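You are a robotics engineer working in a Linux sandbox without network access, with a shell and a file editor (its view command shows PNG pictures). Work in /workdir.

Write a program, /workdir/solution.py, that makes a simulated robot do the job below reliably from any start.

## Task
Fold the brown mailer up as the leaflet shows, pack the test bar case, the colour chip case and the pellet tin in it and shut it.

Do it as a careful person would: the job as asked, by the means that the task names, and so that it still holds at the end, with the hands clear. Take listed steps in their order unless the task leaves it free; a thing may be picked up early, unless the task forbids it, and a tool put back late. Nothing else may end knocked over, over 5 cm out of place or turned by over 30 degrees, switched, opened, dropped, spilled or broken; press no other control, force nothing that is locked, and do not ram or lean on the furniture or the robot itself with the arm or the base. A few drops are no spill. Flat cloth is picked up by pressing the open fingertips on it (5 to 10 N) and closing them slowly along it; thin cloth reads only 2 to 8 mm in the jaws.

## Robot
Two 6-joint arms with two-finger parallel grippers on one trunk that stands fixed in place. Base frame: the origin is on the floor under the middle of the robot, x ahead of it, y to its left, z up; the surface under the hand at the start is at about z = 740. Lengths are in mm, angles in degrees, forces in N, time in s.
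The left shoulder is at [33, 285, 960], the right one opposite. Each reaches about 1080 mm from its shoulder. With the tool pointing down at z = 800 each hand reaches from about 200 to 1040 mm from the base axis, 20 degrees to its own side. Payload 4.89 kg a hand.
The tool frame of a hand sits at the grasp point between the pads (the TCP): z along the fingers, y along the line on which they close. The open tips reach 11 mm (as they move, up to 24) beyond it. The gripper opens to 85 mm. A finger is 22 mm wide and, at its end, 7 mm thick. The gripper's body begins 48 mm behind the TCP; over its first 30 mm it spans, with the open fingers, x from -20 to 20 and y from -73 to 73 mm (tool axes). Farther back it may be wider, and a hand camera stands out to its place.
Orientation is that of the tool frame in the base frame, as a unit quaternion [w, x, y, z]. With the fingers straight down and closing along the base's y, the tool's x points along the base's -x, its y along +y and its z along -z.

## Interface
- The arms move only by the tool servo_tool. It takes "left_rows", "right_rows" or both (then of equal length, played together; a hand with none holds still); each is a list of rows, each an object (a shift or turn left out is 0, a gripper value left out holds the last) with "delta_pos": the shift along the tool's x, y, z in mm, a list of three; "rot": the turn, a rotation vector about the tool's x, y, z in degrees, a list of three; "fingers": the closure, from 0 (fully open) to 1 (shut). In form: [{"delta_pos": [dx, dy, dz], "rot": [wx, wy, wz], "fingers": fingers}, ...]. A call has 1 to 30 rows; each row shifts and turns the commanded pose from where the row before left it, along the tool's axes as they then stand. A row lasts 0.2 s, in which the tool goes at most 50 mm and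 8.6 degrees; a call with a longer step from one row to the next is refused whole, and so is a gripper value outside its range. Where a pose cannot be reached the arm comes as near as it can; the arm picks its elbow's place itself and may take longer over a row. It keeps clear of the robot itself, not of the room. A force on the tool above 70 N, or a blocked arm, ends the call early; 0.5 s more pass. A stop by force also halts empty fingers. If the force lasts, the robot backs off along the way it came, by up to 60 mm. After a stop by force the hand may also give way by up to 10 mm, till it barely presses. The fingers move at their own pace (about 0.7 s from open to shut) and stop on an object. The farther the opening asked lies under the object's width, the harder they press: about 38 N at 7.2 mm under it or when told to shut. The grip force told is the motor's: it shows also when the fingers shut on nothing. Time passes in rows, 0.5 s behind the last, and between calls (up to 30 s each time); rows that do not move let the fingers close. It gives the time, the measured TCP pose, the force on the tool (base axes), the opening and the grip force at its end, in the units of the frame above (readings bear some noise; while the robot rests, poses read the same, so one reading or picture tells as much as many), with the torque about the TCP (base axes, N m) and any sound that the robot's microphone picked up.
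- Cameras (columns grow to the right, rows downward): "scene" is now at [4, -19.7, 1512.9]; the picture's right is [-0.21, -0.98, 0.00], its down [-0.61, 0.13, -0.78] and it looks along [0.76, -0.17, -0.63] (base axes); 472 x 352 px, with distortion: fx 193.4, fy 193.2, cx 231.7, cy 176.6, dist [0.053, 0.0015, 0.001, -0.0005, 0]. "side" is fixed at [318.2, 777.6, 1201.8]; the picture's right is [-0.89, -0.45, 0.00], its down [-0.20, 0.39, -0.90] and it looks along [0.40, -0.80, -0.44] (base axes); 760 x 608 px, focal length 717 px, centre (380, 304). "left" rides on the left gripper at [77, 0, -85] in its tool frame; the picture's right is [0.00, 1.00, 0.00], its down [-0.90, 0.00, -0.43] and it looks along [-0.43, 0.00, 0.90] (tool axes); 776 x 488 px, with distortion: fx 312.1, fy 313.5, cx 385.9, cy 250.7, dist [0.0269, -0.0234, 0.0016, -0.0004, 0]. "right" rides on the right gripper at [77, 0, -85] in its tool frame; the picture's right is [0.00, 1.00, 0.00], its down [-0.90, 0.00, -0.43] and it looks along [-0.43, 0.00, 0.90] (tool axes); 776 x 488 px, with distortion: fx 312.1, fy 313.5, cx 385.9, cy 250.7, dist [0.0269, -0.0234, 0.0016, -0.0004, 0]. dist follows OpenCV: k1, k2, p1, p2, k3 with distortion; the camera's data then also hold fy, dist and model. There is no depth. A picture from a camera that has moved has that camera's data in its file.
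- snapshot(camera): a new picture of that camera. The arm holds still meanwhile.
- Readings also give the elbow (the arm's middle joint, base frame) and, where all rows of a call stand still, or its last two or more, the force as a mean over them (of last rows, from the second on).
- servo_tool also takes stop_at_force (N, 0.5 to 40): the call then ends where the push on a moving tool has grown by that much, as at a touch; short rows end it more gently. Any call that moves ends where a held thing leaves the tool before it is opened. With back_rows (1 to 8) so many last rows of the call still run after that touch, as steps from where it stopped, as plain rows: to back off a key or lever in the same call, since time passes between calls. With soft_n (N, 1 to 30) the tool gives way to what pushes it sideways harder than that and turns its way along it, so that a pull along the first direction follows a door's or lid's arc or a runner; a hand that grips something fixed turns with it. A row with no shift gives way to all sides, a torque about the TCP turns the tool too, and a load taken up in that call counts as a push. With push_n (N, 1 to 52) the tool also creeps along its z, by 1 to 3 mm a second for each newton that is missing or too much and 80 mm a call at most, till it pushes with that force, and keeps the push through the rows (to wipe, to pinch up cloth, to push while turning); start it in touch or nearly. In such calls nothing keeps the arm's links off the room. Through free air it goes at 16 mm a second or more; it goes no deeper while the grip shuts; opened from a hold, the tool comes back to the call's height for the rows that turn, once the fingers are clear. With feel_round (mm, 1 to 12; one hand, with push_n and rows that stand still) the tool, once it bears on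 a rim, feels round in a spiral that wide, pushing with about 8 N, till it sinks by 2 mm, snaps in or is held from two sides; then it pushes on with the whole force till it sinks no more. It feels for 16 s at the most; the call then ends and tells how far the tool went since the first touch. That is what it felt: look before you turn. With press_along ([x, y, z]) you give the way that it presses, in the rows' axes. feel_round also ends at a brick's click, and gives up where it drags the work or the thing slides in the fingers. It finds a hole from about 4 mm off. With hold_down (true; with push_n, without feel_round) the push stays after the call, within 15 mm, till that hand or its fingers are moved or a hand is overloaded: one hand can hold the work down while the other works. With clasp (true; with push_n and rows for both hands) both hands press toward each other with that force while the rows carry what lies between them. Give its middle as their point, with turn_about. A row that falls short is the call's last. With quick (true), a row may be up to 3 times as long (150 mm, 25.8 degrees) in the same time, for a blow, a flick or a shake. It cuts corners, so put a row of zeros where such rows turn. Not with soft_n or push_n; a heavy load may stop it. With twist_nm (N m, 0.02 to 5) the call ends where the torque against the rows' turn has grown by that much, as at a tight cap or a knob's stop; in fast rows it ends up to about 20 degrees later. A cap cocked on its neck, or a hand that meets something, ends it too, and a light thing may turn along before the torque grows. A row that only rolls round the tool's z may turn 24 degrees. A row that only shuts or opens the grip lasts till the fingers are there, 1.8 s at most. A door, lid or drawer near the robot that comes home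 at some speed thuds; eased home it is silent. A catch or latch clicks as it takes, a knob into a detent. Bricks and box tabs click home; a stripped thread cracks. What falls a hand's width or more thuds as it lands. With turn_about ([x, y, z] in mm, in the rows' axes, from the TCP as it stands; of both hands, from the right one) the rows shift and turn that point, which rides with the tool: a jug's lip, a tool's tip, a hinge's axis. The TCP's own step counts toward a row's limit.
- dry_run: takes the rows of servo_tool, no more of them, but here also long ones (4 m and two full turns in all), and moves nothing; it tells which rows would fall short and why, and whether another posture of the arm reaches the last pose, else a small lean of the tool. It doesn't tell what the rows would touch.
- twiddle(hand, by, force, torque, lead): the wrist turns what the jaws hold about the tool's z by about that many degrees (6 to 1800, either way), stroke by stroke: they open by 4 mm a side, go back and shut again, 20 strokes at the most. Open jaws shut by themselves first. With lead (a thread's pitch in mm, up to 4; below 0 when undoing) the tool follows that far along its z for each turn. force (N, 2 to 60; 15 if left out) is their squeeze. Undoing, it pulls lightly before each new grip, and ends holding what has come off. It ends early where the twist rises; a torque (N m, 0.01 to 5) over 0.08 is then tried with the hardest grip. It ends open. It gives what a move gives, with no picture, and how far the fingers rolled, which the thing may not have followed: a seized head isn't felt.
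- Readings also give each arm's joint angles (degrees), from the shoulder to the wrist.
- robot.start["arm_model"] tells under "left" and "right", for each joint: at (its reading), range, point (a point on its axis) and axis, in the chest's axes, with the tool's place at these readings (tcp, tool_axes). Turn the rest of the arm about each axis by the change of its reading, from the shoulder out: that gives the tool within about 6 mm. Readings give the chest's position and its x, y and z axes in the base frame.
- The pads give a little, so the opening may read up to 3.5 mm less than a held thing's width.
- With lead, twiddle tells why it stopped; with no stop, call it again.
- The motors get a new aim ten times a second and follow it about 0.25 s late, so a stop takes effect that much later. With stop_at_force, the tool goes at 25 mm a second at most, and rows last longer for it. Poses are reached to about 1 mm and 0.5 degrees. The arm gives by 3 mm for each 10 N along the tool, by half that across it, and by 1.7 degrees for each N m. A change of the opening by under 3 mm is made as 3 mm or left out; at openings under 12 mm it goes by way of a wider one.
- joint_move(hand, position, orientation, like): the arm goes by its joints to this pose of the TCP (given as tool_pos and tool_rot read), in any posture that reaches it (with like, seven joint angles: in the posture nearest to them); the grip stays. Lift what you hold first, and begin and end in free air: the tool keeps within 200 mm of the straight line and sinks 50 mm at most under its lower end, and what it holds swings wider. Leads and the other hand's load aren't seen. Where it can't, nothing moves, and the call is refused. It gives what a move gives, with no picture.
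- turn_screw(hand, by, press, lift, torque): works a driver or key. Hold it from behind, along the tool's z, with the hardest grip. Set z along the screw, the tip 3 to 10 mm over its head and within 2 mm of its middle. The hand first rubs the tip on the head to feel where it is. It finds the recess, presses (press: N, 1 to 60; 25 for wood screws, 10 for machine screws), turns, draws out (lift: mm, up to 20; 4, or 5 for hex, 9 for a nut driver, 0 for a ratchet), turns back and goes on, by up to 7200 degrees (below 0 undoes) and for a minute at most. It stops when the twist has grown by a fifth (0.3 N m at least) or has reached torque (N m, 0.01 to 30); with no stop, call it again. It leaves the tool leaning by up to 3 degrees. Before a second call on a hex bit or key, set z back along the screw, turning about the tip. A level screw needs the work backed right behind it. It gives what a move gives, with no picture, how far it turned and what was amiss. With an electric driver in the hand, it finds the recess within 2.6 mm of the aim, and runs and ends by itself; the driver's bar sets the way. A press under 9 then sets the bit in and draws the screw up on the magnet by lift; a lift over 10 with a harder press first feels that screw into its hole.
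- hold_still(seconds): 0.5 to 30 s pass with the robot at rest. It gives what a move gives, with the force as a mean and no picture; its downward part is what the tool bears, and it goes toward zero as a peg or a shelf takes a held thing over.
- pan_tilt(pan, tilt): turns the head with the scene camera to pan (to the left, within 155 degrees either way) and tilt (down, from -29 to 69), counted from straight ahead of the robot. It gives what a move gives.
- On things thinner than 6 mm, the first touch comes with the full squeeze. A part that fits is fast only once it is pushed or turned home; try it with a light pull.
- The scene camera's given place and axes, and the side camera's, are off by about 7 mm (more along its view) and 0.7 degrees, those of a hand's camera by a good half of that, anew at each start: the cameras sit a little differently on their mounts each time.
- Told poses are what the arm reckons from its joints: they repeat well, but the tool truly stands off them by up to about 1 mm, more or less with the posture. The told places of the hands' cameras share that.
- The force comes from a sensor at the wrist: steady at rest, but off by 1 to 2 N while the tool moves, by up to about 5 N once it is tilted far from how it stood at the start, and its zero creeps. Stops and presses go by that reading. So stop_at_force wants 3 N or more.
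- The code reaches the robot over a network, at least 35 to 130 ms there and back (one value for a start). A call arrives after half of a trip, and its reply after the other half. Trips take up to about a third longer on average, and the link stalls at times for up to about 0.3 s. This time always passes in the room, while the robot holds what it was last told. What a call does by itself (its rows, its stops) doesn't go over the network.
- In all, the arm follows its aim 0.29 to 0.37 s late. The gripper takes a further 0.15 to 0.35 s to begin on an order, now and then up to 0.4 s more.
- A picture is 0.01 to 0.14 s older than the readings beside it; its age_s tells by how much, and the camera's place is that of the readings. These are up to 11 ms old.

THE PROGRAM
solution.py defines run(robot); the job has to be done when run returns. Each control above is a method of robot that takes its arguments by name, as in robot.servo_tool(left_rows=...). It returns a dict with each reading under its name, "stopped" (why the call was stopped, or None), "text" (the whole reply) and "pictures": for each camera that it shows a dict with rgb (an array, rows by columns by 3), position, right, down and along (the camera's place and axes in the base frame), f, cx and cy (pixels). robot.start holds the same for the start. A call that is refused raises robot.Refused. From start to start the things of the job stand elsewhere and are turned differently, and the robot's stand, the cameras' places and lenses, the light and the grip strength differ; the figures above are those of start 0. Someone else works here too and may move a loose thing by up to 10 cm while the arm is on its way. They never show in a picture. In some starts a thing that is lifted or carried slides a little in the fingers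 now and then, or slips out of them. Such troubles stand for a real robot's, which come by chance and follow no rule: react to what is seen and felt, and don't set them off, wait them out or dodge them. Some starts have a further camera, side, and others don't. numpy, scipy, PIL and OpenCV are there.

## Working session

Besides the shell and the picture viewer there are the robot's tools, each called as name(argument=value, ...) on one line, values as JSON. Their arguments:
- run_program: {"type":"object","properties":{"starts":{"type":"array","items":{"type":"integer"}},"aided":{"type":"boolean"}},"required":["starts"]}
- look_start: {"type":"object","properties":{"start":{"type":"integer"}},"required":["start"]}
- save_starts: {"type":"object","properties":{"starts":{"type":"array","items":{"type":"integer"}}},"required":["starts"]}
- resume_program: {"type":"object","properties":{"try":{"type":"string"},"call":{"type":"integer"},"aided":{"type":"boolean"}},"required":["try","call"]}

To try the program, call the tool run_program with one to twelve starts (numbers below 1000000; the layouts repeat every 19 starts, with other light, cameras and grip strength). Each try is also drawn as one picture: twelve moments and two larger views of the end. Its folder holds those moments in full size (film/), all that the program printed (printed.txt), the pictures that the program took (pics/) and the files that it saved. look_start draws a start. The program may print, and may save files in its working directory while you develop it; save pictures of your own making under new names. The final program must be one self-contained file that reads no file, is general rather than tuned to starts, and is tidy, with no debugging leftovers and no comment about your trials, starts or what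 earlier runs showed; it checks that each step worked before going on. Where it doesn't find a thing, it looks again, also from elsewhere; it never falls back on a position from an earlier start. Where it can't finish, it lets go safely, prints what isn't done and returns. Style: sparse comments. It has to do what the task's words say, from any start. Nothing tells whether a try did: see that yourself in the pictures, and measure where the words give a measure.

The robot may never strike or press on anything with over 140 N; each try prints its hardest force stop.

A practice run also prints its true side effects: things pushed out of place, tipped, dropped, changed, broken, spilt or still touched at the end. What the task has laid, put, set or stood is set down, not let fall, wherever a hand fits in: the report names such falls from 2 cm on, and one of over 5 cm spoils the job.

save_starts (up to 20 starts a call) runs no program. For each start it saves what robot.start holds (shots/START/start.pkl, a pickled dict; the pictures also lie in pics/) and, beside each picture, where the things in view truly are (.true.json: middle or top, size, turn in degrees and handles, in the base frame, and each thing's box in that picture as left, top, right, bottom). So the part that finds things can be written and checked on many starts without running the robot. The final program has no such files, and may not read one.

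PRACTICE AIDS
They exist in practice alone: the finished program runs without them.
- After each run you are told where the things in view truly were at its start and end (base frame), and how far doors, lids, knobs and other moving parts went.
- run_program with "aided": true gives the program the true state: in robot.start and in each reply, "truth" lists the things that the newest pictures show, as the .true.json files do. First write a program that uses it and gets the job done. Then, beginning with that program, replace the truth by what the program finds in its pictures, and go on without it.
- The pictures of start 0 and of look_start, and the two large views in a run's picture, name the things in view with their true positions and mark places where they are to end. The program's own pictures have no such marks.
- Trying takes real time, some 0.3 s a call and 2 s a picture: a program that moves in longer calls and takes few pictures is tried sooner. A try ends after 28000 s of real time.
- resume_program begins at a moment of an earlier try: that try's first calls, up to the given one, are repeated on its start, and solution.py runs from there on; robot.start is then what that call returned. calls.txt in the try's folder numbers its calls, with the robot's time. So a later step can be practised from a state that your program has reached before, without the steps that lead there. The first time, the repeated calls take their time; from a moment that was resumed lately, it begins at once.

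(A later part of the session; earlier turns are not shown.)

run_program(starts=[1,8,10,11,12,15,16,18], aided=true)

```text
start 1: the program ran to its end; ended at 551 s after 246 calls; force stops 0; side effects: none; picture: runs/039_start1/film.png
truly, at the start (base frame, mm): brown mailer middle [780.0, 50.0, 742.0], turned 138.0 degrees; test bar case middle [644.0, 333.0, 749.0], turned -128.0 degrees; brown mailer inside top [777.0, 47.0, 743.0], turned 138.0 degrees; colour chip case middle [790.0, 301.0, 748.0], turned -125.0 degrees; pellet tin middle [684.0, -355.0, 749.0], turned -7.0 degrees; brown mailer tuck flap middle [610.0, -142.0, 742.0], turned to -0.0 degrees (shut 90.0, open 0.0); brown mailer right front ear middle [748.0, 195.0, 742.0], turned to -0.0 degrees (shut 90.0, open 0.0); brown mailer left lid wing middle [747.0, -154.0, 742.0], turned to 0.0 degrees (shut 90.0, open 0.0); brown mailer right inner wall middle [631.0, 182.0, 741.0], turned to 0.0 degrees (shut 90.0, open 0.0); brown mailer lid middle [664.0, -80.0, 742.0], turned to 0.0 degrees (shut 90.0, open 0.0); brown mailer right wall top middle [657.0, 160.0, 741.0], turned to 0.0 degrees (shut 90.0, open 0.0); brown mailer right outer wall middle [683.0, 137.0, 742.0], turned to -0.0 degrees (shut 90.0, open 0.0); brown mailer left back ear middle [812.0, -94.0, 741.0], turned to 0.0 degrees (shut 90.0, open 0.0); brown mailer right lid wing middle [582.0, -7.0, 742.0], turned to 0.0 degrees (shut 90.0, open 0.0); brown mailer back wall middle [722.0, -16.0, 741.0], turned to 0.0 degrees (shut 90.0, open 0.0); brown mailer front wall middle [838.0, 116.0, 742.0], turned to -0.0 degrees (shut 90.0, open 0.0)
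truly, at the end (base frame, mm): brown mailer middle [738.0, -50.0, 742.0], turned -122.0 degrees; test bar case middle [644.0, 400.0, 749.0], turned -128.0 degrees; brown mailer inside top [742.0, -53.0, 743.0], turned -122.0 degrees; colour chip case middle [804.0, 360.0, 748.0], turned -125.0 degrees; pellet tin middle [685.0, -382.0, 749.0], turned -7.0 degrees; brown mailer right lid wing middle [726.0, -173.0, 835.0], turned to 0.2 degrees (shut 90.0, open 0.0); brown mailer left front ear middle [738.0, 88.0, 769.0], turned to -26.5 degrees (shut 90.0, open 0.0); brown mailer right inner wall middle [633.0, -219.0, 742.0], turned to 0.0 degrees (shut 90.0, open 0.0); brown mailer right back ear middle [739.0, -192.0, 765.0], turned to -7.8 degrees (shut 90.0, open 0.0); brown mailer right wall top middle [651.0, -190.0, 742.0], turned to -0.1 degrees (shut 90.0, open 0.0); brown mailer tuck flap middle [738.0, -51.0, 897.0], turned to -0.8 degrees (shut 90.0, open 0.0); brown mailer right outer wall middle [669.0, -161.0, 742.0], turned to 0.0 degrees (shut 90.0, open 0.0); brown mailer front wall middle [685.0, -17.0, 772.0], turned to 77.6 degrees (shut 90.0, open 0.0); brown mailer left lid wing middle [843.0, 14.0, 835.0], turned to 0.2 degrees (shut 90.0, open 0.0); brown mailer right front ear middle [613.0, -111.0, 769.0], turned to -25.9 degrees (shut 90.0, open 0.0); brown mailer left wall top middle [826.0, 89.0, 742.0], turned to -1.1 degrees (shut 90.0, open 0.0)
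truly, parts that move: brown mailer tuck flap turns from 90 (shut) to 0 (open) degrees: -0 at the start, -4.5 to 7.5 on the way, -0.8 at the end; brown mailer right front ear turns from 90 (shut) to 0 (open) degrees: -0 at the start, -61.2 to 0.4 on the way, -25.9 at the end; brown mailer left lid wing turns from 90 (shut) to 0 (open) degrees: 0 at the start, 0 to 0.3 on the way, 0.2 at the end; brown mailer right inner wall turns from 90 (shut) to 0 (open) degrees: 0 at the start, 0 to 0.2 on the way, 0 at the end; brown mailer lid turns from 90 (shut) to 0 (open) degrees: 0 at the start, -1.6 to 121.2 on the way, 75.4 at the end; brown mailer right wall top turns from 90 (shut) to 0 (open) degrees: 0 at the start, -0.2 to 0 on the way, -0.1 at the end; brown mailer right outer wall turns from 90 (shut) to 0 (open) degrees: -0 at the start, -0 to 0.4 on the way, 0 at the end; brown mailer left back ear turns from 90 (shut) to 0 (open) degrees: 0 at the start, -47.5 to 0.2 on the way, -8.2 at the end

start 8: the program ran to its end; ended at 512 s after 228 calls; force stops 0; side effects: none; picture: runs/039_start8/film.png
truly, at the start (base frame, mm): brown mailer middle [689.0, -80.0, 741.0], turned -53.0 degrees; test bar case middle [776.0, 378.0, 749.0], turned 14.0 degrees; brown mailer inside top [692.0, -77.0, 743.0], turned -53.0 degrees; colour chip case middle [688.0, 234.0, 748.0], turned 148.0 degrees; pellet tin middle [729.0, -347.0, 749.0], turned -116.0 degrees; brown mailer left lid wing middle [762.0, 114.0, 741.0], turned to 0.0 degrees (shut 90.0, open 0.0); brown mailer right front ear middle [691.0, -227.0, 741.0], turned to -0.0 degrees (shut 90.0, open 0.0); brown mailer left back ear middle [686.0, 68.0, 741.0], turned to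 0.0 degrees (shut 90.0, open 0.0); brown mailer left inner wall middle [569.0, 80.0, 741.0], turned to 0.0 degrees (shut 90.0, open 0.0); brown mailer left wall top middle [590.0, 52.0, 741.0], turned to 0.0 degrees (shut 90.0, open 0.0); brown mailer right wall top middle [788.0, -211.0, 741.0], turned to 0.0 degrees (shut 90.0, open 0.0); brown mailer right outer wall middle [767.0, -183.0, 741.0], turned to -0.0 degrees (shut 90.0, open 0.0); brown mailer right inner wall middle [808.0, -239.0, 741.0], turned to 0.0 degrees (shut 90.0, open 0.0); brown mailer left outer wall middle [611.0, 24.0, 741.0], turned to -0.0 degrees (shut 90.0, open 0.0); brown mailer front wall middle [619.0, -132.0, 741.0], turned to 0.0 degrees (shut 90.0, open 0.0); brown mailer lid middle [828.0, 25.0, 741.0], turned to -0.0 degrees (shut 90.0, open 0.0)
truly, at the end (base frame, mm): brown mailer middle [741.0, -61.0, 741.0], turned -122.0 degrees; test bar case middle [776.0, 378.0, 749.0], turned 14.0 degrees; brown mailer inside top [744.0, -63.0, 743.0], turned -122.0 degrees; colour chip case middle [628.0, 380.0, 748.0], turned 148.0 degrees; pellet tin middle [710.0, -401.0, 749.0], turned -116.0 degrees; brown mailer right lid wing middle [725.0, -181.0, 836.0], turned to 0.0 degrees (shut 90.0, open 0.0); brown mailer left front ear middle [740.0, 78.0, 769.0], turned to -26.1 degrees (shut 90.0, open 0.0); brown mailer right inner wall middle [636.0, -230.0, 742.0], turned to 0.1 degrees (shut 90.0, open 0.0); brown mailer tuck flap middle [735.0, -57.0, 895.0], turned to -0.8 degrees (shut 90.0, open 0.0); brown mailer right back ear middle [742.0, -202.0, 766.0], turned to -9.0 degrees (shut 90.0, open 0.0); brown mailer right wall top middle [654.0, -201.0, 742.0], turned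 to 0.2 degrees (shut 90.0, open 0.0); brown mailer right outer wall middle [672.0, -171.0, 742.0], turned to 0.0 degrees (shut 90.0, open 0.0); brown mailer front wall middle [687.0, -27.0, 772.0], turned to 77.5 degrees (shut 90.0, open 0.0); brown mailer left lid wing middle [841.0, 7.0, 836.0], turned to 0.0 degrees (shut 90.0, open 0.0); brown mailer right front ear middle [616.0, -122.0, 769.0], turned to -26.0 degrees (shut 90.0, open 0.0); brown mailer left wall top middle [828.0, 79.0, 742.0], turned to -0.9 degrees (shut 90.0, open 0.0)
truly, parts that move: brown mailer left lid wing turns from 90 (shut) to 0 (open) degrees: 0 at the start, 0 to 0 on the way, 0 at the end; brown mailer right front ear turns from 90 (shut) to 0 (open) degrees: -0 at the start, -61.3 to -0 on the way, -26 at the end; brown mailer left back ear turns from 90 (shut) to 0 (open) degrees: 0 at the start, -40.9 to 0.1 on the way, -8.8 at the end; brown mailer left inner wall turns from 90 (shut) to 0 (open) degrees: 0 at the start, 0 to 1.7 on the way, 1 at the end; brown mailer left wall top turns from 90 (shut) to 0 (open) degrees: 0 at the start, -1.5 to 0 on the way, -0.9 at the end; brown mailer right wall top turns from 90 (shut) to 0 (open) degrees: 0 at the start, -0.2 to 0.2 on the way, 0.2 at the end; brown mailer right outer wall turns from 90 (shut) to 0 (open) degrees: -0 at the start, -0 to 0.5 on the way, 0 at the end; brown mailer right inner wall turns from 90 (shut) to 0 (open) degrees: 0 at the start, 0 to 0.3 on the way, 0.1 at the end

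start 10: the program ran to its end; ended at 935 s after 369 calls; force stops 0; side effects: none; picture: runs/039_start10/film.png
truly, at the start (base frame, mm): brown mailer middle [499.0, 25.0, 741.0], turned -99.0 degrees; test bar case middle [789.0, 173.0, 749.0], turned 94.0 degrees; brown mailer inside top [503.0, 24.0, 743.0], turned -99.0 degrees; colour chip case middle [566.0, 374.0, 748.0], turned 85.0 degrees; pellet tin middle [780.0, -221.0, 749.0], turned 53.0 degrees; brown mailer right inner wall middle [469.0, -172.0, 741.0], turned to 0.0 degrees (shut 90.0, open 0.0); brown mailer right wall top middle [474.0, -138.0, 741.0], turned to 0.0 degrees (shut 90.0, open 0.0); brown mailer right back ear middle [566.0, -107.0, 741.0], turned to 0.0 degrees (shut 90.0, open 0.0); brown mailer right outer wall middle [479.0, -104.0, 741.0], turned to -0.0 degrees (shut 90.0, open 0.0); brown mailer left inner wall middle [530.0, 221.0, 741.0], turned to 0.0 degrees (shut 90.0, open 0.0); brown mailer right lid wing middle [655.0, -111.0, 741.0], turned to 0.0 degrees (shut 90.0, open 0.0); brown mailer left wall top middle [524.0, 188.0, 741.0], turned to 0.0 degrees (shut 90.0, open 0.0); brown mailer right front ear middle [395.0, -81.0, 741.0], turned to -0.0 degrees (shut 90.0, open 0.0); brown mailer left outer wall middle [519.0, 153.0, 741.0], turned to -0.0 degrees (shut 90.0, open 0.0); brown mailer left back ear middle [603.0, 130.0, 741.0], turned to 0.0 degrees (shut 90.0, open 0.0); brown mailer back wall middle [586.0, 11.0, 741.0], turned to -0.0 degrees (shut 90.0, open 0.0)
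truly, at the end (base frame, mm): brown mailer middle [553.0, -1.0, 741.0], turned -92.0 degrees; test bar case middle [558.0, 62.0, 752.0], turned 179.0 degrees; brown mailer inside top [557.0, -1.0, 743.0], turned -92.0 degrees; colour chip case middle [551.0, -56.0, 751.0], turned -1.0 degrees; pellet tin middle [552.0, 1.0, 752.0], turned 9.0 degrees; brown mailer right wall top middle [550.0, -96.0, 804.0], turned to 92.0 degrees (shut 90.0, open 0.0); brown mailer left wall top middle [556.0, 94.0, 804.0], turned to 92.3 degrees (shut 90.0, open 0.0); brown mailer right lid wing middle [551.0, -88.0, 779.0], turned to 90.3 degrees (shut 90.0, open 0.0); brown mailer right back ear middle [581.0, -97.0, 771.0], turned to 89.5 degrees (shut 90.0, open 0.0); brown mailer left lid wing middle [557.0, 86.0, 779.0], turned to 89.1 degrees (shut 90.0, open 0.0); brown mailer right outer wall middle [550.0, -99.0, 773.0], turned to 89.6 degrees (shut 90.0, open 0.0); brown mailer left back ear middle [587.0, 93.0, 771.0], turned to 89.5 degrees (shut 90.0, open 0.0); brown mailer left outer wall middle [556.0, 98.0, 773.0], turned to 89.6 degrees (shut 90.0, open 0.0); brown mailer right inner wall middle [550.0, -92.0, 773.0], turned to 87.4 degrees (shut 90.0, open 0.0); brown mailer left inner wall middle [556.0, 90.0, 773.0], turned to 87.0 degrees (shut 90.0, open 0.0); brown mailer right front ear middle [518.0, -95.0, 772.0], turned to 89.5 degrees (shut 90.0, open 0.0)
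truly, parts that move: brown mailer right inner wall turns from 90 (shut) to 0 (open) degrees: 0 at the start, 0 to 109 on the way, 87.4 at the end; brown mailer right wall top turns from 90 (shut) to 0 (open) degrees: 0 at the start, -0.2 to 95.2 on the way, 92 at the end; brown mailer right back ear turns from 90 (shut) to 0 (open) degrees: 0 at the start, -48.4 to 148.5 on the way, 89.5 at the end; brown mailer right outer wall turns from 90 (shut) to 0 (open) degrees: -0 at the start, -0 to 90.4 on the way, 89.6 at the end; brown mailer left inner wall turns from 90 (shut) to 0 (open) degrees: 0 at the start, 0 to 109.5 on the way, 87 at the end; brown mailer right lid wing turns from 90 (shut) to 0 (open) degrees: 0 at the start, -9.7 to 154.7 on the way, 90.3 at the end; brown mailer left wall top turns from 90 (shut) to 0 (open) degrees: 0 at the start, -1.4 to 98.1 on the way, 92.3 at the end; brown mailer right front ear turns from 90 (shut) to 0 (open) degrees: -0 at the start, -60.7 to 149.4 on the way, 89.5 at the end

start 11: the program ran to its end; ended at 1026 s after 411 calls; force stops 0; side effects: none; picture: runs/039_start11/film.png
truly, at the start (base frame, mm): brown mailer middle [700.0, -6.0, 741.0], turned -33.0 degrees; test bar case middle [592.0, 323.0, 749.0], turned -139.0 degrees; brown mailer inside top [702.0, -3.0, 743.0], turned -33.0 degrees; colour chip case middle [777.0, 376.0, 748.0], turned 120.0 degrees; pellet tin middle [608.0, -422.0, 749.0], turned -77.0 degrees; brown mailer front wall middle [651.0, -80.0, 741.0], turned to 0.0 degrees (shut 90.0, open 0.0); brown mailer right front ear middle [752.0, -145.0, 741.0], turned to -0.0 degrees (shut 90.0, open 0.0); brown mailer left front ear middle [552.0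, -13.0, 741.0], turned to -0.0 degrees (shut 90.0, open 0.0); brown mailer left lid wing middle [704.0, 200.0, 741.0], turned to 0.0 degrees (shut 90.0, open 0.0); brown mailer right outer wall middle [808.0, -78.0, 741.0], turned to -0.0 degrees (shut 90.0, open 0.0); brown mailer left back ear middle [647.0, 132.0, 741.0], turned to 0.0 degrees (shut 90.0, open 0.0); brown mailer right wall top middle [837.0, -97.0, 741.0], turned to 0.0 degrees (shut 90.0, open 0.0); brown mailer right inner wall middle [866.0, -116.0, 741.0], turned to 0.0 degrees (shut 90.0, open 0.0); brown mailer left inner wall middle [533.0, 103.0, 741.0], turned to 0.0 degrees (shut 90.0, open 0.0); brown mailer left outer wall middle [591.0, 65.0, 741.0], turned to -0.0 degrees (shut 90.0, open 0.0); brown mailer left wall top middle [562.0, 84.0, 741.0], turned to 0.0 degrees (shut 90.0, open 0.0)
truly, at the end (base frame, mm): brown mailer middle [575.0, -6.0, 741.0], turned -88.0 degrees; test bar case middle [573.0, 54.0, 752.0], turned -176.0 degrees; brown mailer inside top [579.0, -6.0, 743.0], turned -88.0 degrees; colour chip case middle [578.0, -61.0, 751.0], turned -176.0 degrees; pellet tin middle [574.0, -3.0, 752.0], turned -121.0 degrees; brown mailer right wall top middle [578.0, -101.0, 804.0], turned to 92.1 degrees (shut 90.0, open 0.0); brown mailer left wall top middle [571.0, 89.0, 804.0], turned to 92.4 degrees (shut 90.0, open 0.0); brown mailer right lid wing middle [579.0, -92.0, 779.0], turned to 90.5 degrees (shut 90.0, open 0.0); brown mailer right back ear middle [609.0, -100.0, 771.0], turned to 89.5 degrees (shut 90.0, open 0.0); brown mailer left lid wing middle [572.0, 81.0, 779.0], turned to 91.7 degrees (shut 90.0, open 0.0); brown mailer right outer wall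 middle [579.0, -104.0, 773.0], turned to 89.6 degrees (shut 90.0, open 0.0); brown mailer left back ear middle [602.0, 91.0, 771.0], turned to 89.5 degrees (shut 90.0, open 0.0); brown mailer left outer wall middle [571.0, 93.0, 773.0], turned to 89.6 degrees (shut 90.0, open 0.0); brown mailer right inner wall middle [578.0, -97.0, 773.0], turned to 87.3 degrees (shut 90.0, open 0.0); brown mailer left inner wall middle [571.0, 86.0, 773.0], turned to 87.0 degrees (shut 90.0, open 0.0); brown mailer right front ear middle [547.0, -102.0, 772.0], turned to 89.5 degrees (shut 90.0, open 0.0)
truly, parts that move: brown mailer front wall turns from 90 (shut) to 0 (open) degrees: 0 at the start, 0 to 156.1 on the way, 89.2 at the end; brown mailer right front ear turns from 90 (shut) to 0 (open) degrees: -0 at the start, -62.5 to 147.4 on the way, 89.5 at the end; brown mailer left front ear turns from 90 (shut) to 0 (open) degrees: -0 at the start, -62.5 to 151.5 on the way, 89.5 at the end; brown mailer left lid wing turns from 90 (shut) to 0 (open) degrees: 0 at the start, 0 to 157.6 on the way, 91.7 at the end; brown mailer right outer wall turns from 90 (shut) to 0 (open) degrees: -0 at the start, -0 to 90.4 on the way, 89.6 at the end; brown mailer left back ear turns from 90 (shut) to 0 (open) degrees: 0 at the start, -48.1 to 150.9 on the way, 89.5 at the end; brown mailer right wall top turns from 90 (shut) to 0 (open) degrees: 0 at the start, -0.2 to 94 on the way, 92.1 at the end; brown mailer right inner wall turns from 90 (shut) to 0 (open) degrees: 0 at the start, 0 to 110.4 on the way, 87.3 at the end

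start 12: the program ran to its end; ended at 548 s after 256 calls; force stops 0; side effects: none; picture: runs/039_start12/film.png
truly, at the start (base frame, mm): brown mailer middle [705.0, -36.0, 741.0], turned -104.0 degrees; test bar case middle [814.0, 381.0, 749.0], turned 67.0 degrees; brown mailer inside top [709.0, -37.0, 743.0], turned -104.0 degrees; colour chip case middle [954.0, 141.0, 748.0], turned -139.0 degrees; pellet tin middle [790.0, -315.0, 749.0], turned 8.0 degrees; brown mailer left inner wall middle [752.0, 157.0, 741.0], turned to 0.0 degrees (shut 90.0, open 0.0); brown mailer left wall top middle [744.0, 124.0, 741.0], turned to 0.0 degrees (shut 90.0, open 0.0); brown mailer left front ear middle [649.0, 101.0, 741.0], turned to -0.0 degrees (shut 90.0, open 0.0); brown mailer left outer wall middle [736.0, 90.0, 741.0], turned to -0.0 degrees (shut 90.0, open 0.0); brown mailer right inner wall middle [658.0, -230.0, 741.0], turned to 0.0 degrees (shut 90.0, open 0.0); brown mailer right wall top middle [666.0, -196.0, 741.0], turned to 0.0 degrees (shut 90.0, open 0.0); brown mailer left back ear middle [817.0, 60.0, 741.0], turned to 0.0 degrees (shut 90.0, open 0.0); brown mailer right back ear middle [761.0, -173.0, 741.0], turned to 0.0 degrees (shut 90.0, open 0.0); brown mailer right outer wall middle [674.0, -163.0, 741.0], turned to -0.0 degrees (shut 90.0, open 0.0); brown mailer right lid wing middle [849.0, -185.0, 741.0], turned to 0.0 degrees (shut 90.0, open 0.0); brown mailer front wall middle [620.0, -16.0, 741.0], turned to 0.0 degrees (shut 90.0, open 0.0)
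truly, at the end (base frame, mm): brown mailer middle [644.0, -10.0, 742.0], turned -97.0 degrees; test bar case middle [814.0, 381.0, 749.0], turned 67.0 degrees; brown mailer inside top [648.0, -10.0, 743.0], turned -97.0 degrees; colour chip case middle [664.0, 379.0, 748.0], turned -138.0 degrees; pellet tin middle [826.0, -341.0, 749.0], turned 9.0 degrees; brown mailer right lid wing middle [690.0, -126.0, 846.0], turned to 0.0 degrees (shut 90.0, open 0.0); brown mailer right inner wall middle [621.0, -208.0, 743.0], turned to 0.1 degrees (shut 90.0, open 0.0); brown mailer right wall top middle [625.0, -174.0, 742.0], turned to 0.0 degrees (shut 90.0, open 0.0); brown mailer left lid wing middle [716.0, 93.0, 846.0], turned to 0.0 degrees (shut 90.0, open 0.0); brown mailer right front ear middle [557.0, -118.0, 769.0], turned to -27.1 degrees (shut 90.0, open 0.0); brown mailer left front ear middle [583.0, 115.0, 768.0], turned to -29.9 degrees (shut 90.0, open 0.0); brown mailer left inner wall middle [667.0, 188.0, 742.0], turned to 1.1 degrees (shut 90.0, open 0.0); brown mailer right outer wall middle [629.0, -139.0, 742.0], turned to 0.5 degrees (shut 90.0, open 0.0); brown mailer left wall top middle [663.0, 154.0, 742.0], turned to -1.0 degrees (shut 90.0, open 0.0); brown mailer right back ear middle [705.0, -137.0, 766.0], turned to -10.6 degrees (shut 90.0, open 0.0); brown mailer tuck flap middle [663.0, -12.0, 917.0], turned to 0.7 degrees (shut 90.0, open 0.0)
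truly, parts that move: brown mailer left inner wall turns from 90 (shut) to 0 (open) degrees: 0 at the start, 0 to 1.6 on the way, 1.1 at the end; brown mailer left wall top turns from 90 (shut) to 0 (open) degrees: 0 at the start, -1.4 to 0 on the way, -1 at the end; brown mailer left front ear turns from 90 (shut) to 0 (open) degrees: -0 at the start, -59.1 to -0 on the way, -29.9 at the end; brown mailer left outer wall turns from 90 (shut) to 0 (open) degrees: -0 at the start, -0 to 1.8 on the way, -0 at the end; brown mailer right inner wall turns from 90 (shut) to 0 (open) degrees: 0 at the start, 0 to 0.3 on the way, 0.1 at the end; brown mailer right wall top turns from 90 (shut) to 0 (open) degrees: 0 at the start, -0.2 to 0 on the way, 0 at the end; brown mailer left back ear turns from 90 (shut) to 0 (open) degrees: 0 at the start, -42.8 to 0 on the way, -10.3 at the end; brown mailer right back ear turns from 90 (shut) to 0 (open) degrees: 0 at the start, -42.8 to 0 on the way, -10.6 at the end

start 15: the program ran to its end; ended at 609 s after 280 calls; force stops 0; side effects: none; picture: runs/039_start15/film.png
truly, at the start (base frame, mm): brown mailer middle [829.0, -73.0, 741.0], turned 50.0 degrees; test bar case middle [802.0, 292.0, 749.0], turned -46.0 degrees; brown mailer inside top [826.0, -70.0, 743.0], turned 50.0 degrees; colour chip case middle [599.0, 282.0, 748.0], turned 46.0 degrees; pellet tin middle [780.0, -471.0, 749.0], turned -166.0 degrees; brown mailer left inner wall middle [701.0, -224.0, 741.0], turned to 0.0 degrees (shut 90.0, open 0.0); brown mailer left wall top middle [723.0, -198.0, 741.0], turned to 0.0 degrees (shut 90.0, open 0.0); brown mailer tuck flap middle [633.0, 94.0, 741.0], turned to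 -0.0 degrees (shut 90.0, open 0.0); brown mailer left back ear middle [686.0, -108.0, 741.0], turned to 0.0 degrees (shut 90.0, open 0.0); brown mailer left outer wall middle [745.0, -172.0, 741.0], turned to -0.0 degrees (shut 90.0, open 0.0); brown mailer left lid wing middle [625.0, -44.0, 741.0], turned to 0.0 degrees (shut 90.0, open 0.0); brown mailer right lid wing middle [767.0, 125.0, 741.0], turned to 0.0 degrees (shut 90.0, open 0.0); brown mailer lid middle [696.0, 40.0, 741.0], turned to -0.0 degrees (shut 90.0, open 0.0); brown mailer left front ear middle [818.0, -220.0, 741.0], turned to -0.0 degrees (shut 90.0, open 0.0); brown mailer back wall middle [762.0, -16.0, 741.0], turned to -0.0 degrees (shut 90.0, open 0.0)
truly, at the end (base frame, mm): brown mailer middle [737.0, -39.0, 742.0], turned -122.0 degrees; test bar case middle [800.0, 378.0, 749.0], turned -45.0 degrees; brown mailer inside top [740.0, -41.0, 743.0], turned -122.0 degrees; colour chip case middle [599.0, 379.0, 748.0], turned 46.0 degrees; pellet tin middle [780.0, -471.0, 749.0], turned -166.0 degrees; brown mailer right lid wing middle [727.0, -163.0, 836.0], turned to 0.2 degrees (shut 90.0, open 0.0); brown mailer left front ear middle [736.0, 100.0, 769.0], turned to -26.9 degrees (shut 90.0, open 0.0); brown mailer right inner wall middle [632.0, -208.0, 742.0], turned to 0.1 degrees (shut 90.0, open 0.0); brown mailer right back ear middle [739.0, -181.0, 764.0], turned to -7.7 degrees (shut 90.0, open 0.0); brown mailer right wall top middle [650.0, -179.0, 742.0], turned to -0.1 degrees (shut 90.0, open 0.0); brown mailer tuck flap middle [742.0, -42.0, 900.0], turned to -0.6 degrees (shut 90.0, open 0.0); brown mailer right outer wall middle [668.0, -149.0, 742.0],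 turned to 0.0 degrees (shut 90.0, open 0.0); brown mailer front wall middle [683.0, -5.0, 772.0], turned to 77.9 degrees (shut 90.0, open 0.0); brown mailer left lid wing middle [844.0, 24.0, 836.0], turned to 0.2 degrees (shut 90.0, open 0.0); brown mailer right front ear middle [612.0, -99.0, 769.0], turned to -27.2 degrees (shut 90.0, open 0.0); brown mailer left wall top middle [824.0, 101.0, 742.0], turned to -0.9 degrees (shut 90.0, open 0.0)
truly, parts that move: brown mailer left inner wall turns from 90 (shut) to 0 (open) degrees: 0 at the start, 0 to 1.7 on the way, 1 at the end; brown mailer left wall top turns from 90 (shut) to 0 (open) degrees: 0 at the start, -1.5 to 0 on the way, -0.9 at the end; brown mailer tuck flap turns from 90 (shut) to 0 (open) degrees: -0 at the start, -2.5 to 7.2 on the way, -0.6 at the end; brown mailer left back ear turns from 90 (shut) to 0 (open) degrees: 0 at the start, -40.9 to 0.2 on the way, -7.7 at the end; brown mailer left outer wall turns from 90 (shut) to 0 (open) degrees: -0 at the start, -0.1 to 1.8 on the way, 0.2 at the end; brown mailer left lid wing turns from 90 (shut) to 0 (open) degrees: 0 at the start, -0.1 to 0.3 on the way, 0.2 at the end; brown mailer right lid wing turns from 90 (shut) to 0 (open) degrees: 0 at the start, 0 to 7.2 on the way, 0.2 at the end; brown mailer lid turns from 90 (shut) to 0 (open) degrees: -0 at the start, -1.1 to 120.6 on the way, 74.3 at the end

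start 16: the program ran to its end; ended at 501 s after 222 calls; force stops 0; side effects: none; picture: runs/039_start16/film.png
truly, at the start (base frame, mm): brown mailer middle [746.0, -75.0, 741.0], turned -80.0 degrees; test bar case middle [827.0, 257.0, 749.0], turned 159.0 degrees; brown mailer inside top [750.0, -74.0, 743.0], turned -80.0 degrees; colour chip case middle [638.0, 304.0, 748.0], turned 90.0 degrees; pellet tin middle [703.0, -449.0, 749.0], turned -30.0 degrees; brown mailer right inner wall middle [781.0, -271.0, 741.0], turned to 0.0 degrees (shut 90.0, open 0.0); brown mailer right wall top middle [775.0, -237.0, 741.0], turned to 0.0 degrees (shut 90.0, open 0.0); brown mailer right front ear middle [682.0, -208.0, 741.0], turned to -0.0 degrees (shut 90.0, open 0.0); brown mailer right outer wall middle [769.0, -203.0, 741.0], turned to -0.0 degrees (shut 90.0, open 0.0); brown mailer left inner wall middle [711.0, 121.0, 741.0], turned to 0.0 degrees (shut 90.0, open 0.0); brown mailer right back ear middle [853.0, -178.0, 741.0], turned to 0.0 degrees (shut 90.0, open 0.0); brown mailer left wall top middle [717.0, 88.0, 741.0], turned to 0.0 degrees (shut 90.0, open 0.0); brown mailer front wall middle [660.0, -90.0, 741.0], turned to 0.0 degrees (shut 90.0, open 0.0); brown mailer left front ear middle [640.0, 28.0, 741.0], turned to -0.0 degrees (shut 90.0, open 0.0); brown mailer left outer wall middle [724.0, 53.0, 741.0], turned to -0.0 degrees (shut 90.0, open 0.0); brown mailer right lid wing middle [938.0, -153.0, 741.0], turned to 0.0 degrees (shut 90.0, open 0.0)
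truly, at the end (base frame, mm): brown mailer middle [640.0, -9.0, 742.0], turned -97.0 degrees; test bar case middle [825.0, 359.0, 749.0], turned 159.0 degrees; brown mailer inside top [644.0, -10.0, 743.0], turned -97.0 degrees; colour chip case middle [647.0, 380.0, 748.0], turned 90.0 degrees; pellet tin middle [703.0, -449.0, 749.0], turned -30.0 degrees; brown mailer right lid wing middle [689.0, -126.0, 847.0], turned to 0.0 degrees (shut 90.0, open 0.0); brown mailer right inner wall middle [617.0, -207.0, 743.0], turned to 0.1 degrees (shut 90.0, open 0.0); brown mailer right wall top middle [621.0, -173.0, 742.0], turned to -0.1 degrees (shut 90.0, open 0.0); brown mailer left lid wing middle [715.0, 93.0, 846.0], turned to 0.0 degrees (shut 90.0, open 0.0); brown mailer left front ear middle [579.0, 115.0, 769.0], turned to -31.7 degrees (shut 90.0, open 0.0); brown mailer right front ear middle [553.0, -117.0, 769.0], turned to -29.2 degrees (shut 90.0, open 0.0); brown mailer left inner wall middle [663.0, 188.0, 742.0], turned to 1.1 degrees (shut 90.0, open 0.0); brown mailer left wall top middle [659.0, 154.0, 742.0], turned to -1.1 degrees (shut 90.0, open 0.0); brown mailer right outer wall middle [625.0, -139.0, 742.0], turned to 0.5 degrees (shut 90.0, open 0.0); brown mailer right back ear middle [701.0, -137.0, 766.0], turned to -10.4 degrees (shut 90.0, open 0.0); brown mailer tuck flap middle [665.0, -12.0, 920.0], turned to 1.1 degrees (shut 90.0, open 0.0)
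truly, parts that move: brown mailer right inner wall turns from 90 (shut) to 0 (open) degrees: 0 at the start, 0 to 0.3 on the way, 0.1 at the end; brown mailer right wall top turns from 90 (shut) to 0 (open) degrees: 0 at the start, -0.3 to 0 on the way, -0.1 at the end; brown mailer right front ear turns from 90 (shut) to 0 (open) degrees: -0 at the start, -63.1 to -0 on the way, -29.2 at the end; brown mailer right outer wall turns from 90 (shut) to 0 (open) degrees: -0 at the start, -0 to 0.5 on the way, 0.5 at the end; brown mailer left inner wall turns from 90 (shut) to 0 (open) degrees: 0 at the start, 0 to 1.6 on the way, 1.1 at the end; brown mailer right back ear turns from 90 (shut) to 0 (open) degrees: 0 at the start, -42 to 0.1 on the way, -10.4 at the end; brown mailer left wall top turns from 90 (shut) to 0 (open) degrees: 0 at the start, -1.5 to 0 on the way, -1.1 at the end; brown mailer front wall turns from 90 (shut) to 0 (open) degrees: 0 at the start, 0 to 156.3 on the way, 78.9 at the end

start 18: the program ran to its end; ended at 1035 s after 426 calls; force stops 0; side effects: none; picture: runs/039_start18/film.png
truly, at the start (base frame, mm): brown mailer middle [767.0, 77.0, 741.0], turned 133.0 degrees; test bar case middle [602.0, 360.0, 749.0], turned 44.0 degrees; brown mailer inside top [764.0, 74.0, 743.0], turned 133.0 degrees; colour chip case middle [718.0, 437.0, 748.0], turned 71.0 degrees; pellet tin middle [807.0, -281.0, 749.0], turned 0.0 degrees; brown mailer left lid wing middle [715.0, -123.0, 741.0], turned to 0.0 degrees (shut 90.0, open 0.0); brown mailer right front ear middle [747.0, 224.0, 741.0], turned to -0.0 degrees (shut 90.0, open 0.0); brown mailer tuck flap middle [580.0, -99.0, 741.0], turned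 to -0.0 degrees (shut 90.0, open 0.0); brown mailer right inner wall middle [630.0, 222.0, 741.0], turned to 0.0 degrees (shut 90.0, open 0.0); brown mailer lid middle [640.0, -42.0, 741.0], turned to -0.0 degrees (shut 90.0, open 0.0); brown mailer right wall top middle [654.0, 197.0, 741.0], turned to 0.0 degrees (shut 90.0, open 0.0); brown mailer left back ear middle [786.0, -70.0, 741.0], turned to 0.0 degrees (shut 90.0, open 0.0); brown mailer right outer wall middle [678.0, 172.0, 741.0], turned to -0.0 degrees (shut 90.0, open 0.0); brown mailer back wall middle [703.0, 17.0, 741.0], turned to -0.0 degrees (shut 90.0, open 0.0); brown mailer right lid wing middle [564.0, 38.0, 741.0], turned to 0.0 degrees (shut 90.0, open 0.0); brown mailer front wall middle [831.0, 137.0, 741.0], turned to 0.0 degrees (shut 90.0, open 0.0)
truly, at the end (base frame, mm): brown mailer middle [643.0, -1.0, 741.0], turned -91.0 degrees; test bar case middle [649.0, 59.0, 752.0], turned 2.0 degrees; brown mailer inside top [647.0, -1.0, 743.0], turned -91.0 degrees; colour chip case middle [643.0, -57.0, 751.0], turned 1.0 degrees; pellet tin middle [643.0, 3.0, 752.0], turned -45.0 degrees; brown mailer right wall top middle [641.0, -96.0, 804.0], turned to 92.0 degrees (shut 90.0, open 0.0); brown mailer left wall top middle [644.0, 95.0, 804.0], turned to 92.4 degrees (shut 90.0, open 0.0); brown mailer right lid wing middle [642.0, -87.0, 779.0], turned to 90.8 degrees (shut 90.0, open 0.0); brown mailer right back ear middle [672.0, -96.0, 771.0], turned to 89.5 degrees (shut 90.0, open 0.0); brown mailer left lid wing middle [645.0, 86.0, 779.0], turned to 91.1 degrees (shut 90.0, open 0.0); brown mailer left back ear middle [675.0, 94.0, 771.0], turned to 89.5 degrees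 (shut 90.0, open 0.0); brown mailer right outer wall middle [641.0, -99.0, 773.0], turned to 89.6 degrees (shut 90.0, open 0.0); brown mailer left outer wall middle [644.0, 98.0, 773.0], turned to 89.6 degrees (shut 90.0, open 0.0); brown mailer right inner wall middle [641.0, -92.0, 773.0], turned to 87.3 degrees (shut 90.0, open 0.0); brown mailer left inner wall middle [644.0, 91.0, 773.0], turned to 86.9 degrees (shut 90.0, open 0.0); brown mailer right front ear middle [609.0, -95.0, 772.0], turned to 89.5 degrees (shut 90.0, open 0.0)
truly, parts that move: brown mailer left lid wing turns from 90 (shut) to 0 (open) degrees: 0 at the start, 0 to 156.6 on the way, 91.1 at the end; brown mailer right front ear turns from 90 (shut) to 0 (open) degrees: -0 at the start, -68 to 149.8 on the way, 89.5 at the end; brown mailer tuck flap turns from 90 (shut) to 0 (open) degrees: -0 at the start, -0.1 to 118 on the way, 88.4 at the end; brown mailer right inner wall turns from 90 (shut) to 0 (open) degrees: 0 at the start, 0 to 109.8 on the way, 87.3 at the end; brown mailer lid turns from 90 (shut) to 0 (open) degrees: -0 at the start, -3.9 to 91.2 on the way, 91.2 at the end; brown mailer right wall top turns from 90 (shut) to 0 (open) degrees: 0 at the start, -0.2 to 93.9 on the way, 92 at the end; brown mailer left back ear turns from 90 (shut) to 0 (open) degrees: 0 at the start, -42.5 to 151.5 on the way, 89.5 at the end; brown mailer right outer wall turns from 90 (shut) to 0 (open) degrees: -0 at the start, -0 to 90.4 on the way, 89.6 at the end
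```

```bash
cd /workdir && ./LS 039 | cut -c1-170
```

```text
== 039_start1
STEP raise the back wall call 172 t=349
  look #191 q=0.79 at=[612.6   2.3 268.5] err=[-2.4  1.3  0.5] back=90/92 lid=6/5 LBE=-30/-22 RBE=-24
STEP fold the right ears in call 191 t=417
fold the right ears in: the holding hand did not meet the card where it should
  look #201 q=0.51 at=[657.4 -15.4 -93.7] err=[-0.6  0.6  0.3] lid=6/69 LBE=-30/-6 RBE=-24/-6
  LOST #207 q=0.40 at=[657.4 -15.4 -93.7] err=[-31.6   5.6  13.3] back=91/27 lid=6/121 LFE=-30/-26 LBE=-30/-2 RFE=-31/-26
fold the right ears in: the mailer was not made out
  look #213 q=0.49 at=[ 689.4  -22.9 -110.1] err=[-0.6  1.1 -0.1] lid=8/75 LBE=-30/-8 RBE=-20/-7
  LOST #219 q=0.32 at=[ 689.4  -22.9 -110.1] err=[-25.6  13.1   7.9] back=97/37 lid=8/115 LBE=-30/-4
fold the right ears in: the mailer was not made out
  look #225 q=0.43 at=[ 714.7  -34.9 -119.3] err=[-0.3  1.1 -0.3] back=95/56 lid=12/75 LBE=-33/-8 RBE=-21/-8
  LOST #231 q=0.13 at=[ 714.7  -34.9 -119.3] err=[-19.3  13.1   2.7] back=95/40 lid=12/113
fold the right ears in: the mailer was not made out
  look #237 q=0.41 at=[ 732.6  -46.2 -122.1] err=[-0.4  0.8 -0.1] back=94/56 lid=12/75 RBE=-22/-8
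  LOST #243 q=0.29 at=[ 732.6  -46.2 -122.1] err=[-6.4  4.8 -0.1] back=94/41 lid=12/112 tuck=0/-4 RFE=-21/-26
fold the right ears in: the mailer was not made out
Not done: could not fold the right ears in; the steps after it are left undone too.
END t=550 real=788
== 039_start10
STEP lock the left inner wall call 227 t=580
  !! STOP 240 stopped in row 12 (left hand): the held thing left the tool; the commanded pose is now the measured one
STEP shut the lid call 354 t=886
  !! STOP 359 stopped in row 1 (right hand): the held thing left the tool; the commanded pose is now the measured one
The mailer is folded, packed and shut.
END t=935 real=1257
== 039_start11
STEP lift the lid off the table call 113 t=226
lift the lid off the table: not yet done
STEP pack the colour chip case call 320 t=779
  look #323 q=0.59 at=[574.6  -4.3 -88.3] err=[ 0.6 -0.3  0.7]
STEP bend the left wing call 365 t=869
  look #376 q=0.70 at=[575.8  -5.2 -87.1] err=[ 1.8 -2.2  0.9] LWg=89/92 RFE=83/90
STEP shut the lid call 397 t=978
The mailer is folded, packed and shut.
END t=1025 real=1351
== 039_start12
STEP make room beside the colour chip case call 36 t=63
make room beside the colour chip case: the colour chip case was not gripped squarely
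make room beside the colour chip case: the colour chip case was not gripped squarely
STEP lift the lid off the table call 159 t=291
  look #165 q=0.58 at=[633.6  -0.4 -90.3] err=[-0.4  0.6 -0.3]
  look #178 q=0.52 at=[634.1  -1.  -90.7] err=[0.1 1.  0.3] back=12/11 lid=7/8
  look #185 q=0.53 at=[635.   -1.4 -90.8] err=[0.  0.6 0.2] back=33/33 lid=9/9
STEP raise the back wall call 185 t=361
  look #193 q=0.53 at=[634.5  -1.1 -90.8] err=[0.5 0.9 0.2]
  look #204 q=0.54 at=[632.7  -0.9 -90.5] err=[-1.3  1.1  0.5] front=88/82 back=90/91 lid=8/7 LBE=-30/-20 RBE=-21
STEP fold the right ears in call 204 t=432
fold the right ears in: the holding hand did not meet the card where it should
  LOST #215 q=0.36 at=[632.7  -0.9 -90.5] err=[-11.3   9.1   6.5] lid=8/57 LBE=-30/-10 RBE=-21/-11
  LOST #218 q=0.32 at=[632.7  -0.9 -90.5] err=[-11.3   9.1   6.5] lid=8/57 LBE=-30/-10 RFE=-32/-27 RBE=-21/-11
  LOST #221 q=0.34 at=[632.7  -0.9 -90.5] err=[-11.3   9.1   6.5] lid=8/57 LBE=-30/-10 RFE=-32/-27 RBE=-21/-11
fold the right ears in: the mailer was not made out
  LOST #226 q=0.37 at=[632.7  -0.9 -90.5] err=[-11.3   9.1   6.5] lid=8/57 LBE=-30/-10 RBE=-21/-11
  LOST #229 q=0.32 at=[632.7  -0.9 -90.5] err=[-11.3   9.1   6.5] lid=8/57 LBE=-30/-10 RFE=-32/-27 RBE=-21/-11
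  LOST #232 q=0.36 at=[632.7  -0.9 -90.5] err=[-11.3   9.1   6.5] lid=8/57 LBE=-30/-10 RFE=-32/-27 RBE=-21/-11
fold the right ears in: the mailer was not made out
  LOST #237 q=0.38 at=[632.7  -0.9 -90.5] err=[-11.3   9.1   6.5] lid=8/57 LBE=-30/-10 RBE=-21/-11
  LOST #240 q=0.32 at=[632.7  -0.9 -90.5] err=[-11.3   9.1   6.5] lid=8/57 LBE=-30/-10 RFE=-32/-27 RBE=-21/-11
  LOST #243 q=0.33 at=[632.7  -0.9 -90.5] err=[-11.3   9.1   6.5] lid=8/57 LBE=-30/-10 RFE=-32/-27 RBE=-21/-11
fold the right ears in: the mailer was not made out
  LOST #248 q=0.37 at=[632.7  -0.9 -90.5] err=[-11.3   9.1   6.5] lid=8/57 LBE=-30/-10 RBE=-21/-11
  LOST #251 q=0.34 at=[632.7  -0.9 -90.5] err=[-11.3   9.1   6.5] lid=8/57 LBE=-30/-10 RFE=-32/-27 RBE=-21/-11
  LOST #254 q=0.35 at=[632.7  -0.9 -90.5] err=[-11.3   9.1   6.5] lid=8/57 LBE=-30/-10 RFE=-32/-27 RBE=-21/-11
fold the right ears in: the mailer was not made out
Not done: could not fold the right ears in; the steps after it are left undone too.
END t=548 real=760
== 039_start15
STEP lift the lid off the table call 155 t=291
lift the lid off the table: not yet done
STEP fold the right ears in call 226 t=484
fold the right ears in: the holding hand did not meet the card where it should
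  look #236 q=0.54 at=[675.8 -14.3 -95.9] err=[0.8 0.7 0.1] lid=8/68 LBE=-30/-6 RBE=-23/-6
  LOST #242 q=0.38 at=[675.8 -14.3 -95.9] err=[-31.2   7.7  15.1] back=88/28 lid=8/121 LBE=-30/-2 RFE=-34/-27
fold the right ears in: the mailer was not made out
  look #248 q=0.47 at=[ 707.6  -22.1 -112.2] err=[0.6 0.9 0.8] lid=9/74 LBE=-33/-7 RBE=-24/-7
  LOST #254 q=0.33 at=[ 707.6  -22.1 -112.2] err=[-22.4  12.9   7.8] back=88/38 lid=9/114
fold the right ears in: the mailer was not made out
  LOST #260 q=0.37 at=[ 707.6  -22.1 -112.2] err=[-21.4  12.9   8.8] back=88/54 lid=9/74 RBE=-24/-8
  LOST #263 q=0.34 at=[ 707.6  -22.1 -112.2] err=[-21.4  12.9   8.8] back=88/54 lid=9/74 RBE=-24/-8
  LOST #266 q=0.12 at=[ 707.6  -22.1 -112.2] err=[-21.4  12.9   8.8] lid=9/74 RBE=-24/-8
fold the right ears in: the mailer was not made out
  look #271 q=0.41 at=[ 729.7  -34.5 -120.4] err=[0.7 0.5 0.6] back=86/54 lid=9/74 RBE=-23/-8
  LOST #277 q=0.33 at=[ 729.7  -34.5 -120.4] err=[-8.3  5.5  1.6] back=86/39 lid=9/113
fold the right ears in: the mailer was not made out
Not done: could not fold the right ears in; the steps after it are left undone too.
END t=609 real=908
== 039_start16
STEP lift the lid off the table call 125 t=242
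  look #131 q=0.59 at=[632.9   0.3 -90. ] err=[-0.1  0.3 -0. ]
  look #144 q=0.54 at=[633.7  -0.1 -90.4] err=[ 0.7 -0.1 -0.4] back=11/11 lid=7/9
  look #151 q=0.55 at=[634.1  -0.1 -90.5] err=[ 0.1 -0.1 -0.5] back=32/32 lid=10/10
STEP raise the back wall call 151 t=316
  look #159 q=0.56 at=[633.6  -0.  -90.4] err=[ 0.6 -0.  -0.4]
  look #171 q=0.56 at=[632.3   0.4 -90.2] err=[-0.7  0.4  0.8] front=89/85 back=89/91 lid=8/6 LBE=-30/-20 RBE=-21
STEP fold the right ears in call 171 t=388
fold the right ears in: the holding hand did not meet the card where it should
  LOST #181 q=0.29 at=[632.3   0.4 -90.2] err=[-7.7  9.4  6.8] lid=8/55 LBE=-30/-10 RBE=-21/-10
  LOST #184 q=0.26 at=[632.3   0.4 -90.2] err=[-7.7  9.4  6.8] lid=8/55 LBE=-30/-10 RFE=-34/-29 RBE=-21/-10
  LOST #187 q=0.32 at=[632.3   0.4 -90.2] err=[-7.7  9.4  6.8] lid=8/55 LBE=-30/-10 RFE=-34/-29 RBE=-21/-10
fold the right ears in: the mailer was not made out
  LOST #192 q=0.29 at=[632.3   0.4 -90.2] err=[-7.7  9.4  6.8] lid=8/55 LBE=-30/-10 RBE=-21/-10
  LOST #195 q=0.26 at=[632.3   0.4 -90.2] err=[-7.7  9.4  6.8] lid=8/55 LBE=-30/-10 RFE=-34/-29 RBE=-21/-10
  LOST #198 q=0.13 at=[632.3   0.4 -90.2] err=[-7.7  9.4  6.8] lid=8/55 LBE=-30/-10 RFE=-34/-29 RBE=-21/-10
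fold the right ears in: the mailer was not made out
  LOST #203 q=0.29 at=[632.3   0.4 -90.2] err=[-7.7  9.4  6.8] lid=8/55 LBE=-30/-10 RBE=-21/-10
  LOST #206 q=0.27 at=[632.3   0.4 -90.2] err=[-7.7  9.4  6.8] lid=8/55 LBE=-30/-10 RFE=-34/-29 RBE=-21/-10
  LOST #209 q=0.12 at=[632.3   0.4 -90.2] err=[-7.7  9.4  6.8] lid=8/55 LBE=-30/-10 RFE=-34/-29 RBE=-21/-10
fold the right ears in: the mailer was not made out
  LOST #214 q=0.29 at=[632.3   0.4 -90.2] err=[-7.7  9.4  6.8] lid=8/55 LBE=-30/-10 RBE=-21/-10
  LOST #217 q=0.27 at=[632.3   0.4 -90.2] err=[-7.7  9.4  6.8] lid=8/55 LBE=-30/-10 RFE=-34/-29 RBE=-21/-10
  LOST #220 q=0.27 at=[632.3   0.4 -90.2] err=[-7.7  9.4  6.8] lid=8/55 LBE=-30/-10 RFE=-34/-29 RBE=-21/-10
fold the right ears in: the mailer was not made out
Not done: could not fold the right ears in; the steps after it are left undone too.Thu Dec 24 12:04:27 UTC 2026

END t=501 real=720
== 039_start18
STEP lock the left inner wall call 286 t=680
  !! STOP 299 stopped in row 12 (left hand): the held thing left the tool; the commanded pose is now the measured one
STEP shut the lid call 412 t=988
The mailer is folded, packed and shut.
END t=1035 real=1345
== 039_start8
STEP fold the right ears in call 173 t=379
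fold the right ears in: the holding hand did not meet the card where it should
  look #183 q=0.57 at=[647.7  -7.8 -96.5] err=[-0.3 -1.8 -0.5] lid=9/54 LBE=-36/-11 RBE=-21/-11
  LOST #189 q=0.37 at=[647.7  -7.8 -96.5] err=[-31.3  12.2  12.5] back=90/30 lid=9/119 LFE=-32/-26 LBE=-36/-3
fold the right ears in: the mailer was not made out
  look #195 q=0.53 at=[ 680.2  -25.1 -112.8] err=[ 0.2 -1.1 -0.8] lid=15/74 LBE=-41/-9 RBE=-21/-9
  LOST #201 q=0.31 at=[ 680.2  -25.1 -112.8] err=[-24.8  13.9   7.2] back=93/39 lid=15/114
fold the right ears in: the mailer was not made out
  look #207 q=0.45 at=[ 706.9  -41.5 -122.3] err=[-0.1 -1.5 -0.3] back=94/60 lid=15/74 RBE=-20/-9
  LOST #213 q=0.25 at=[ 706.9  -41.5 -122.3] err=[-26.1  15.5  -0.3] back=94/40 lid=15/113 tuck=0/-4
fold the right ears in: the mailer was not made out
  look #219 q=0.46 at=[ 733.3  -57.4 -122.6] err=[ 0.3 -1.4 -0.6] back=93/59 lid=16/74 RBE=-22/-9
  LOST #225 q=0.31 at=[ 733.3  -57.4 -122.6] err=[-7.7  3.6 -0.6] back=93/41 lid=16/112
fold the right ears in: the mailer was not made out
Not done: could not fold the right ears in; the steps after it are left undone too.
END t=512 real=790
```

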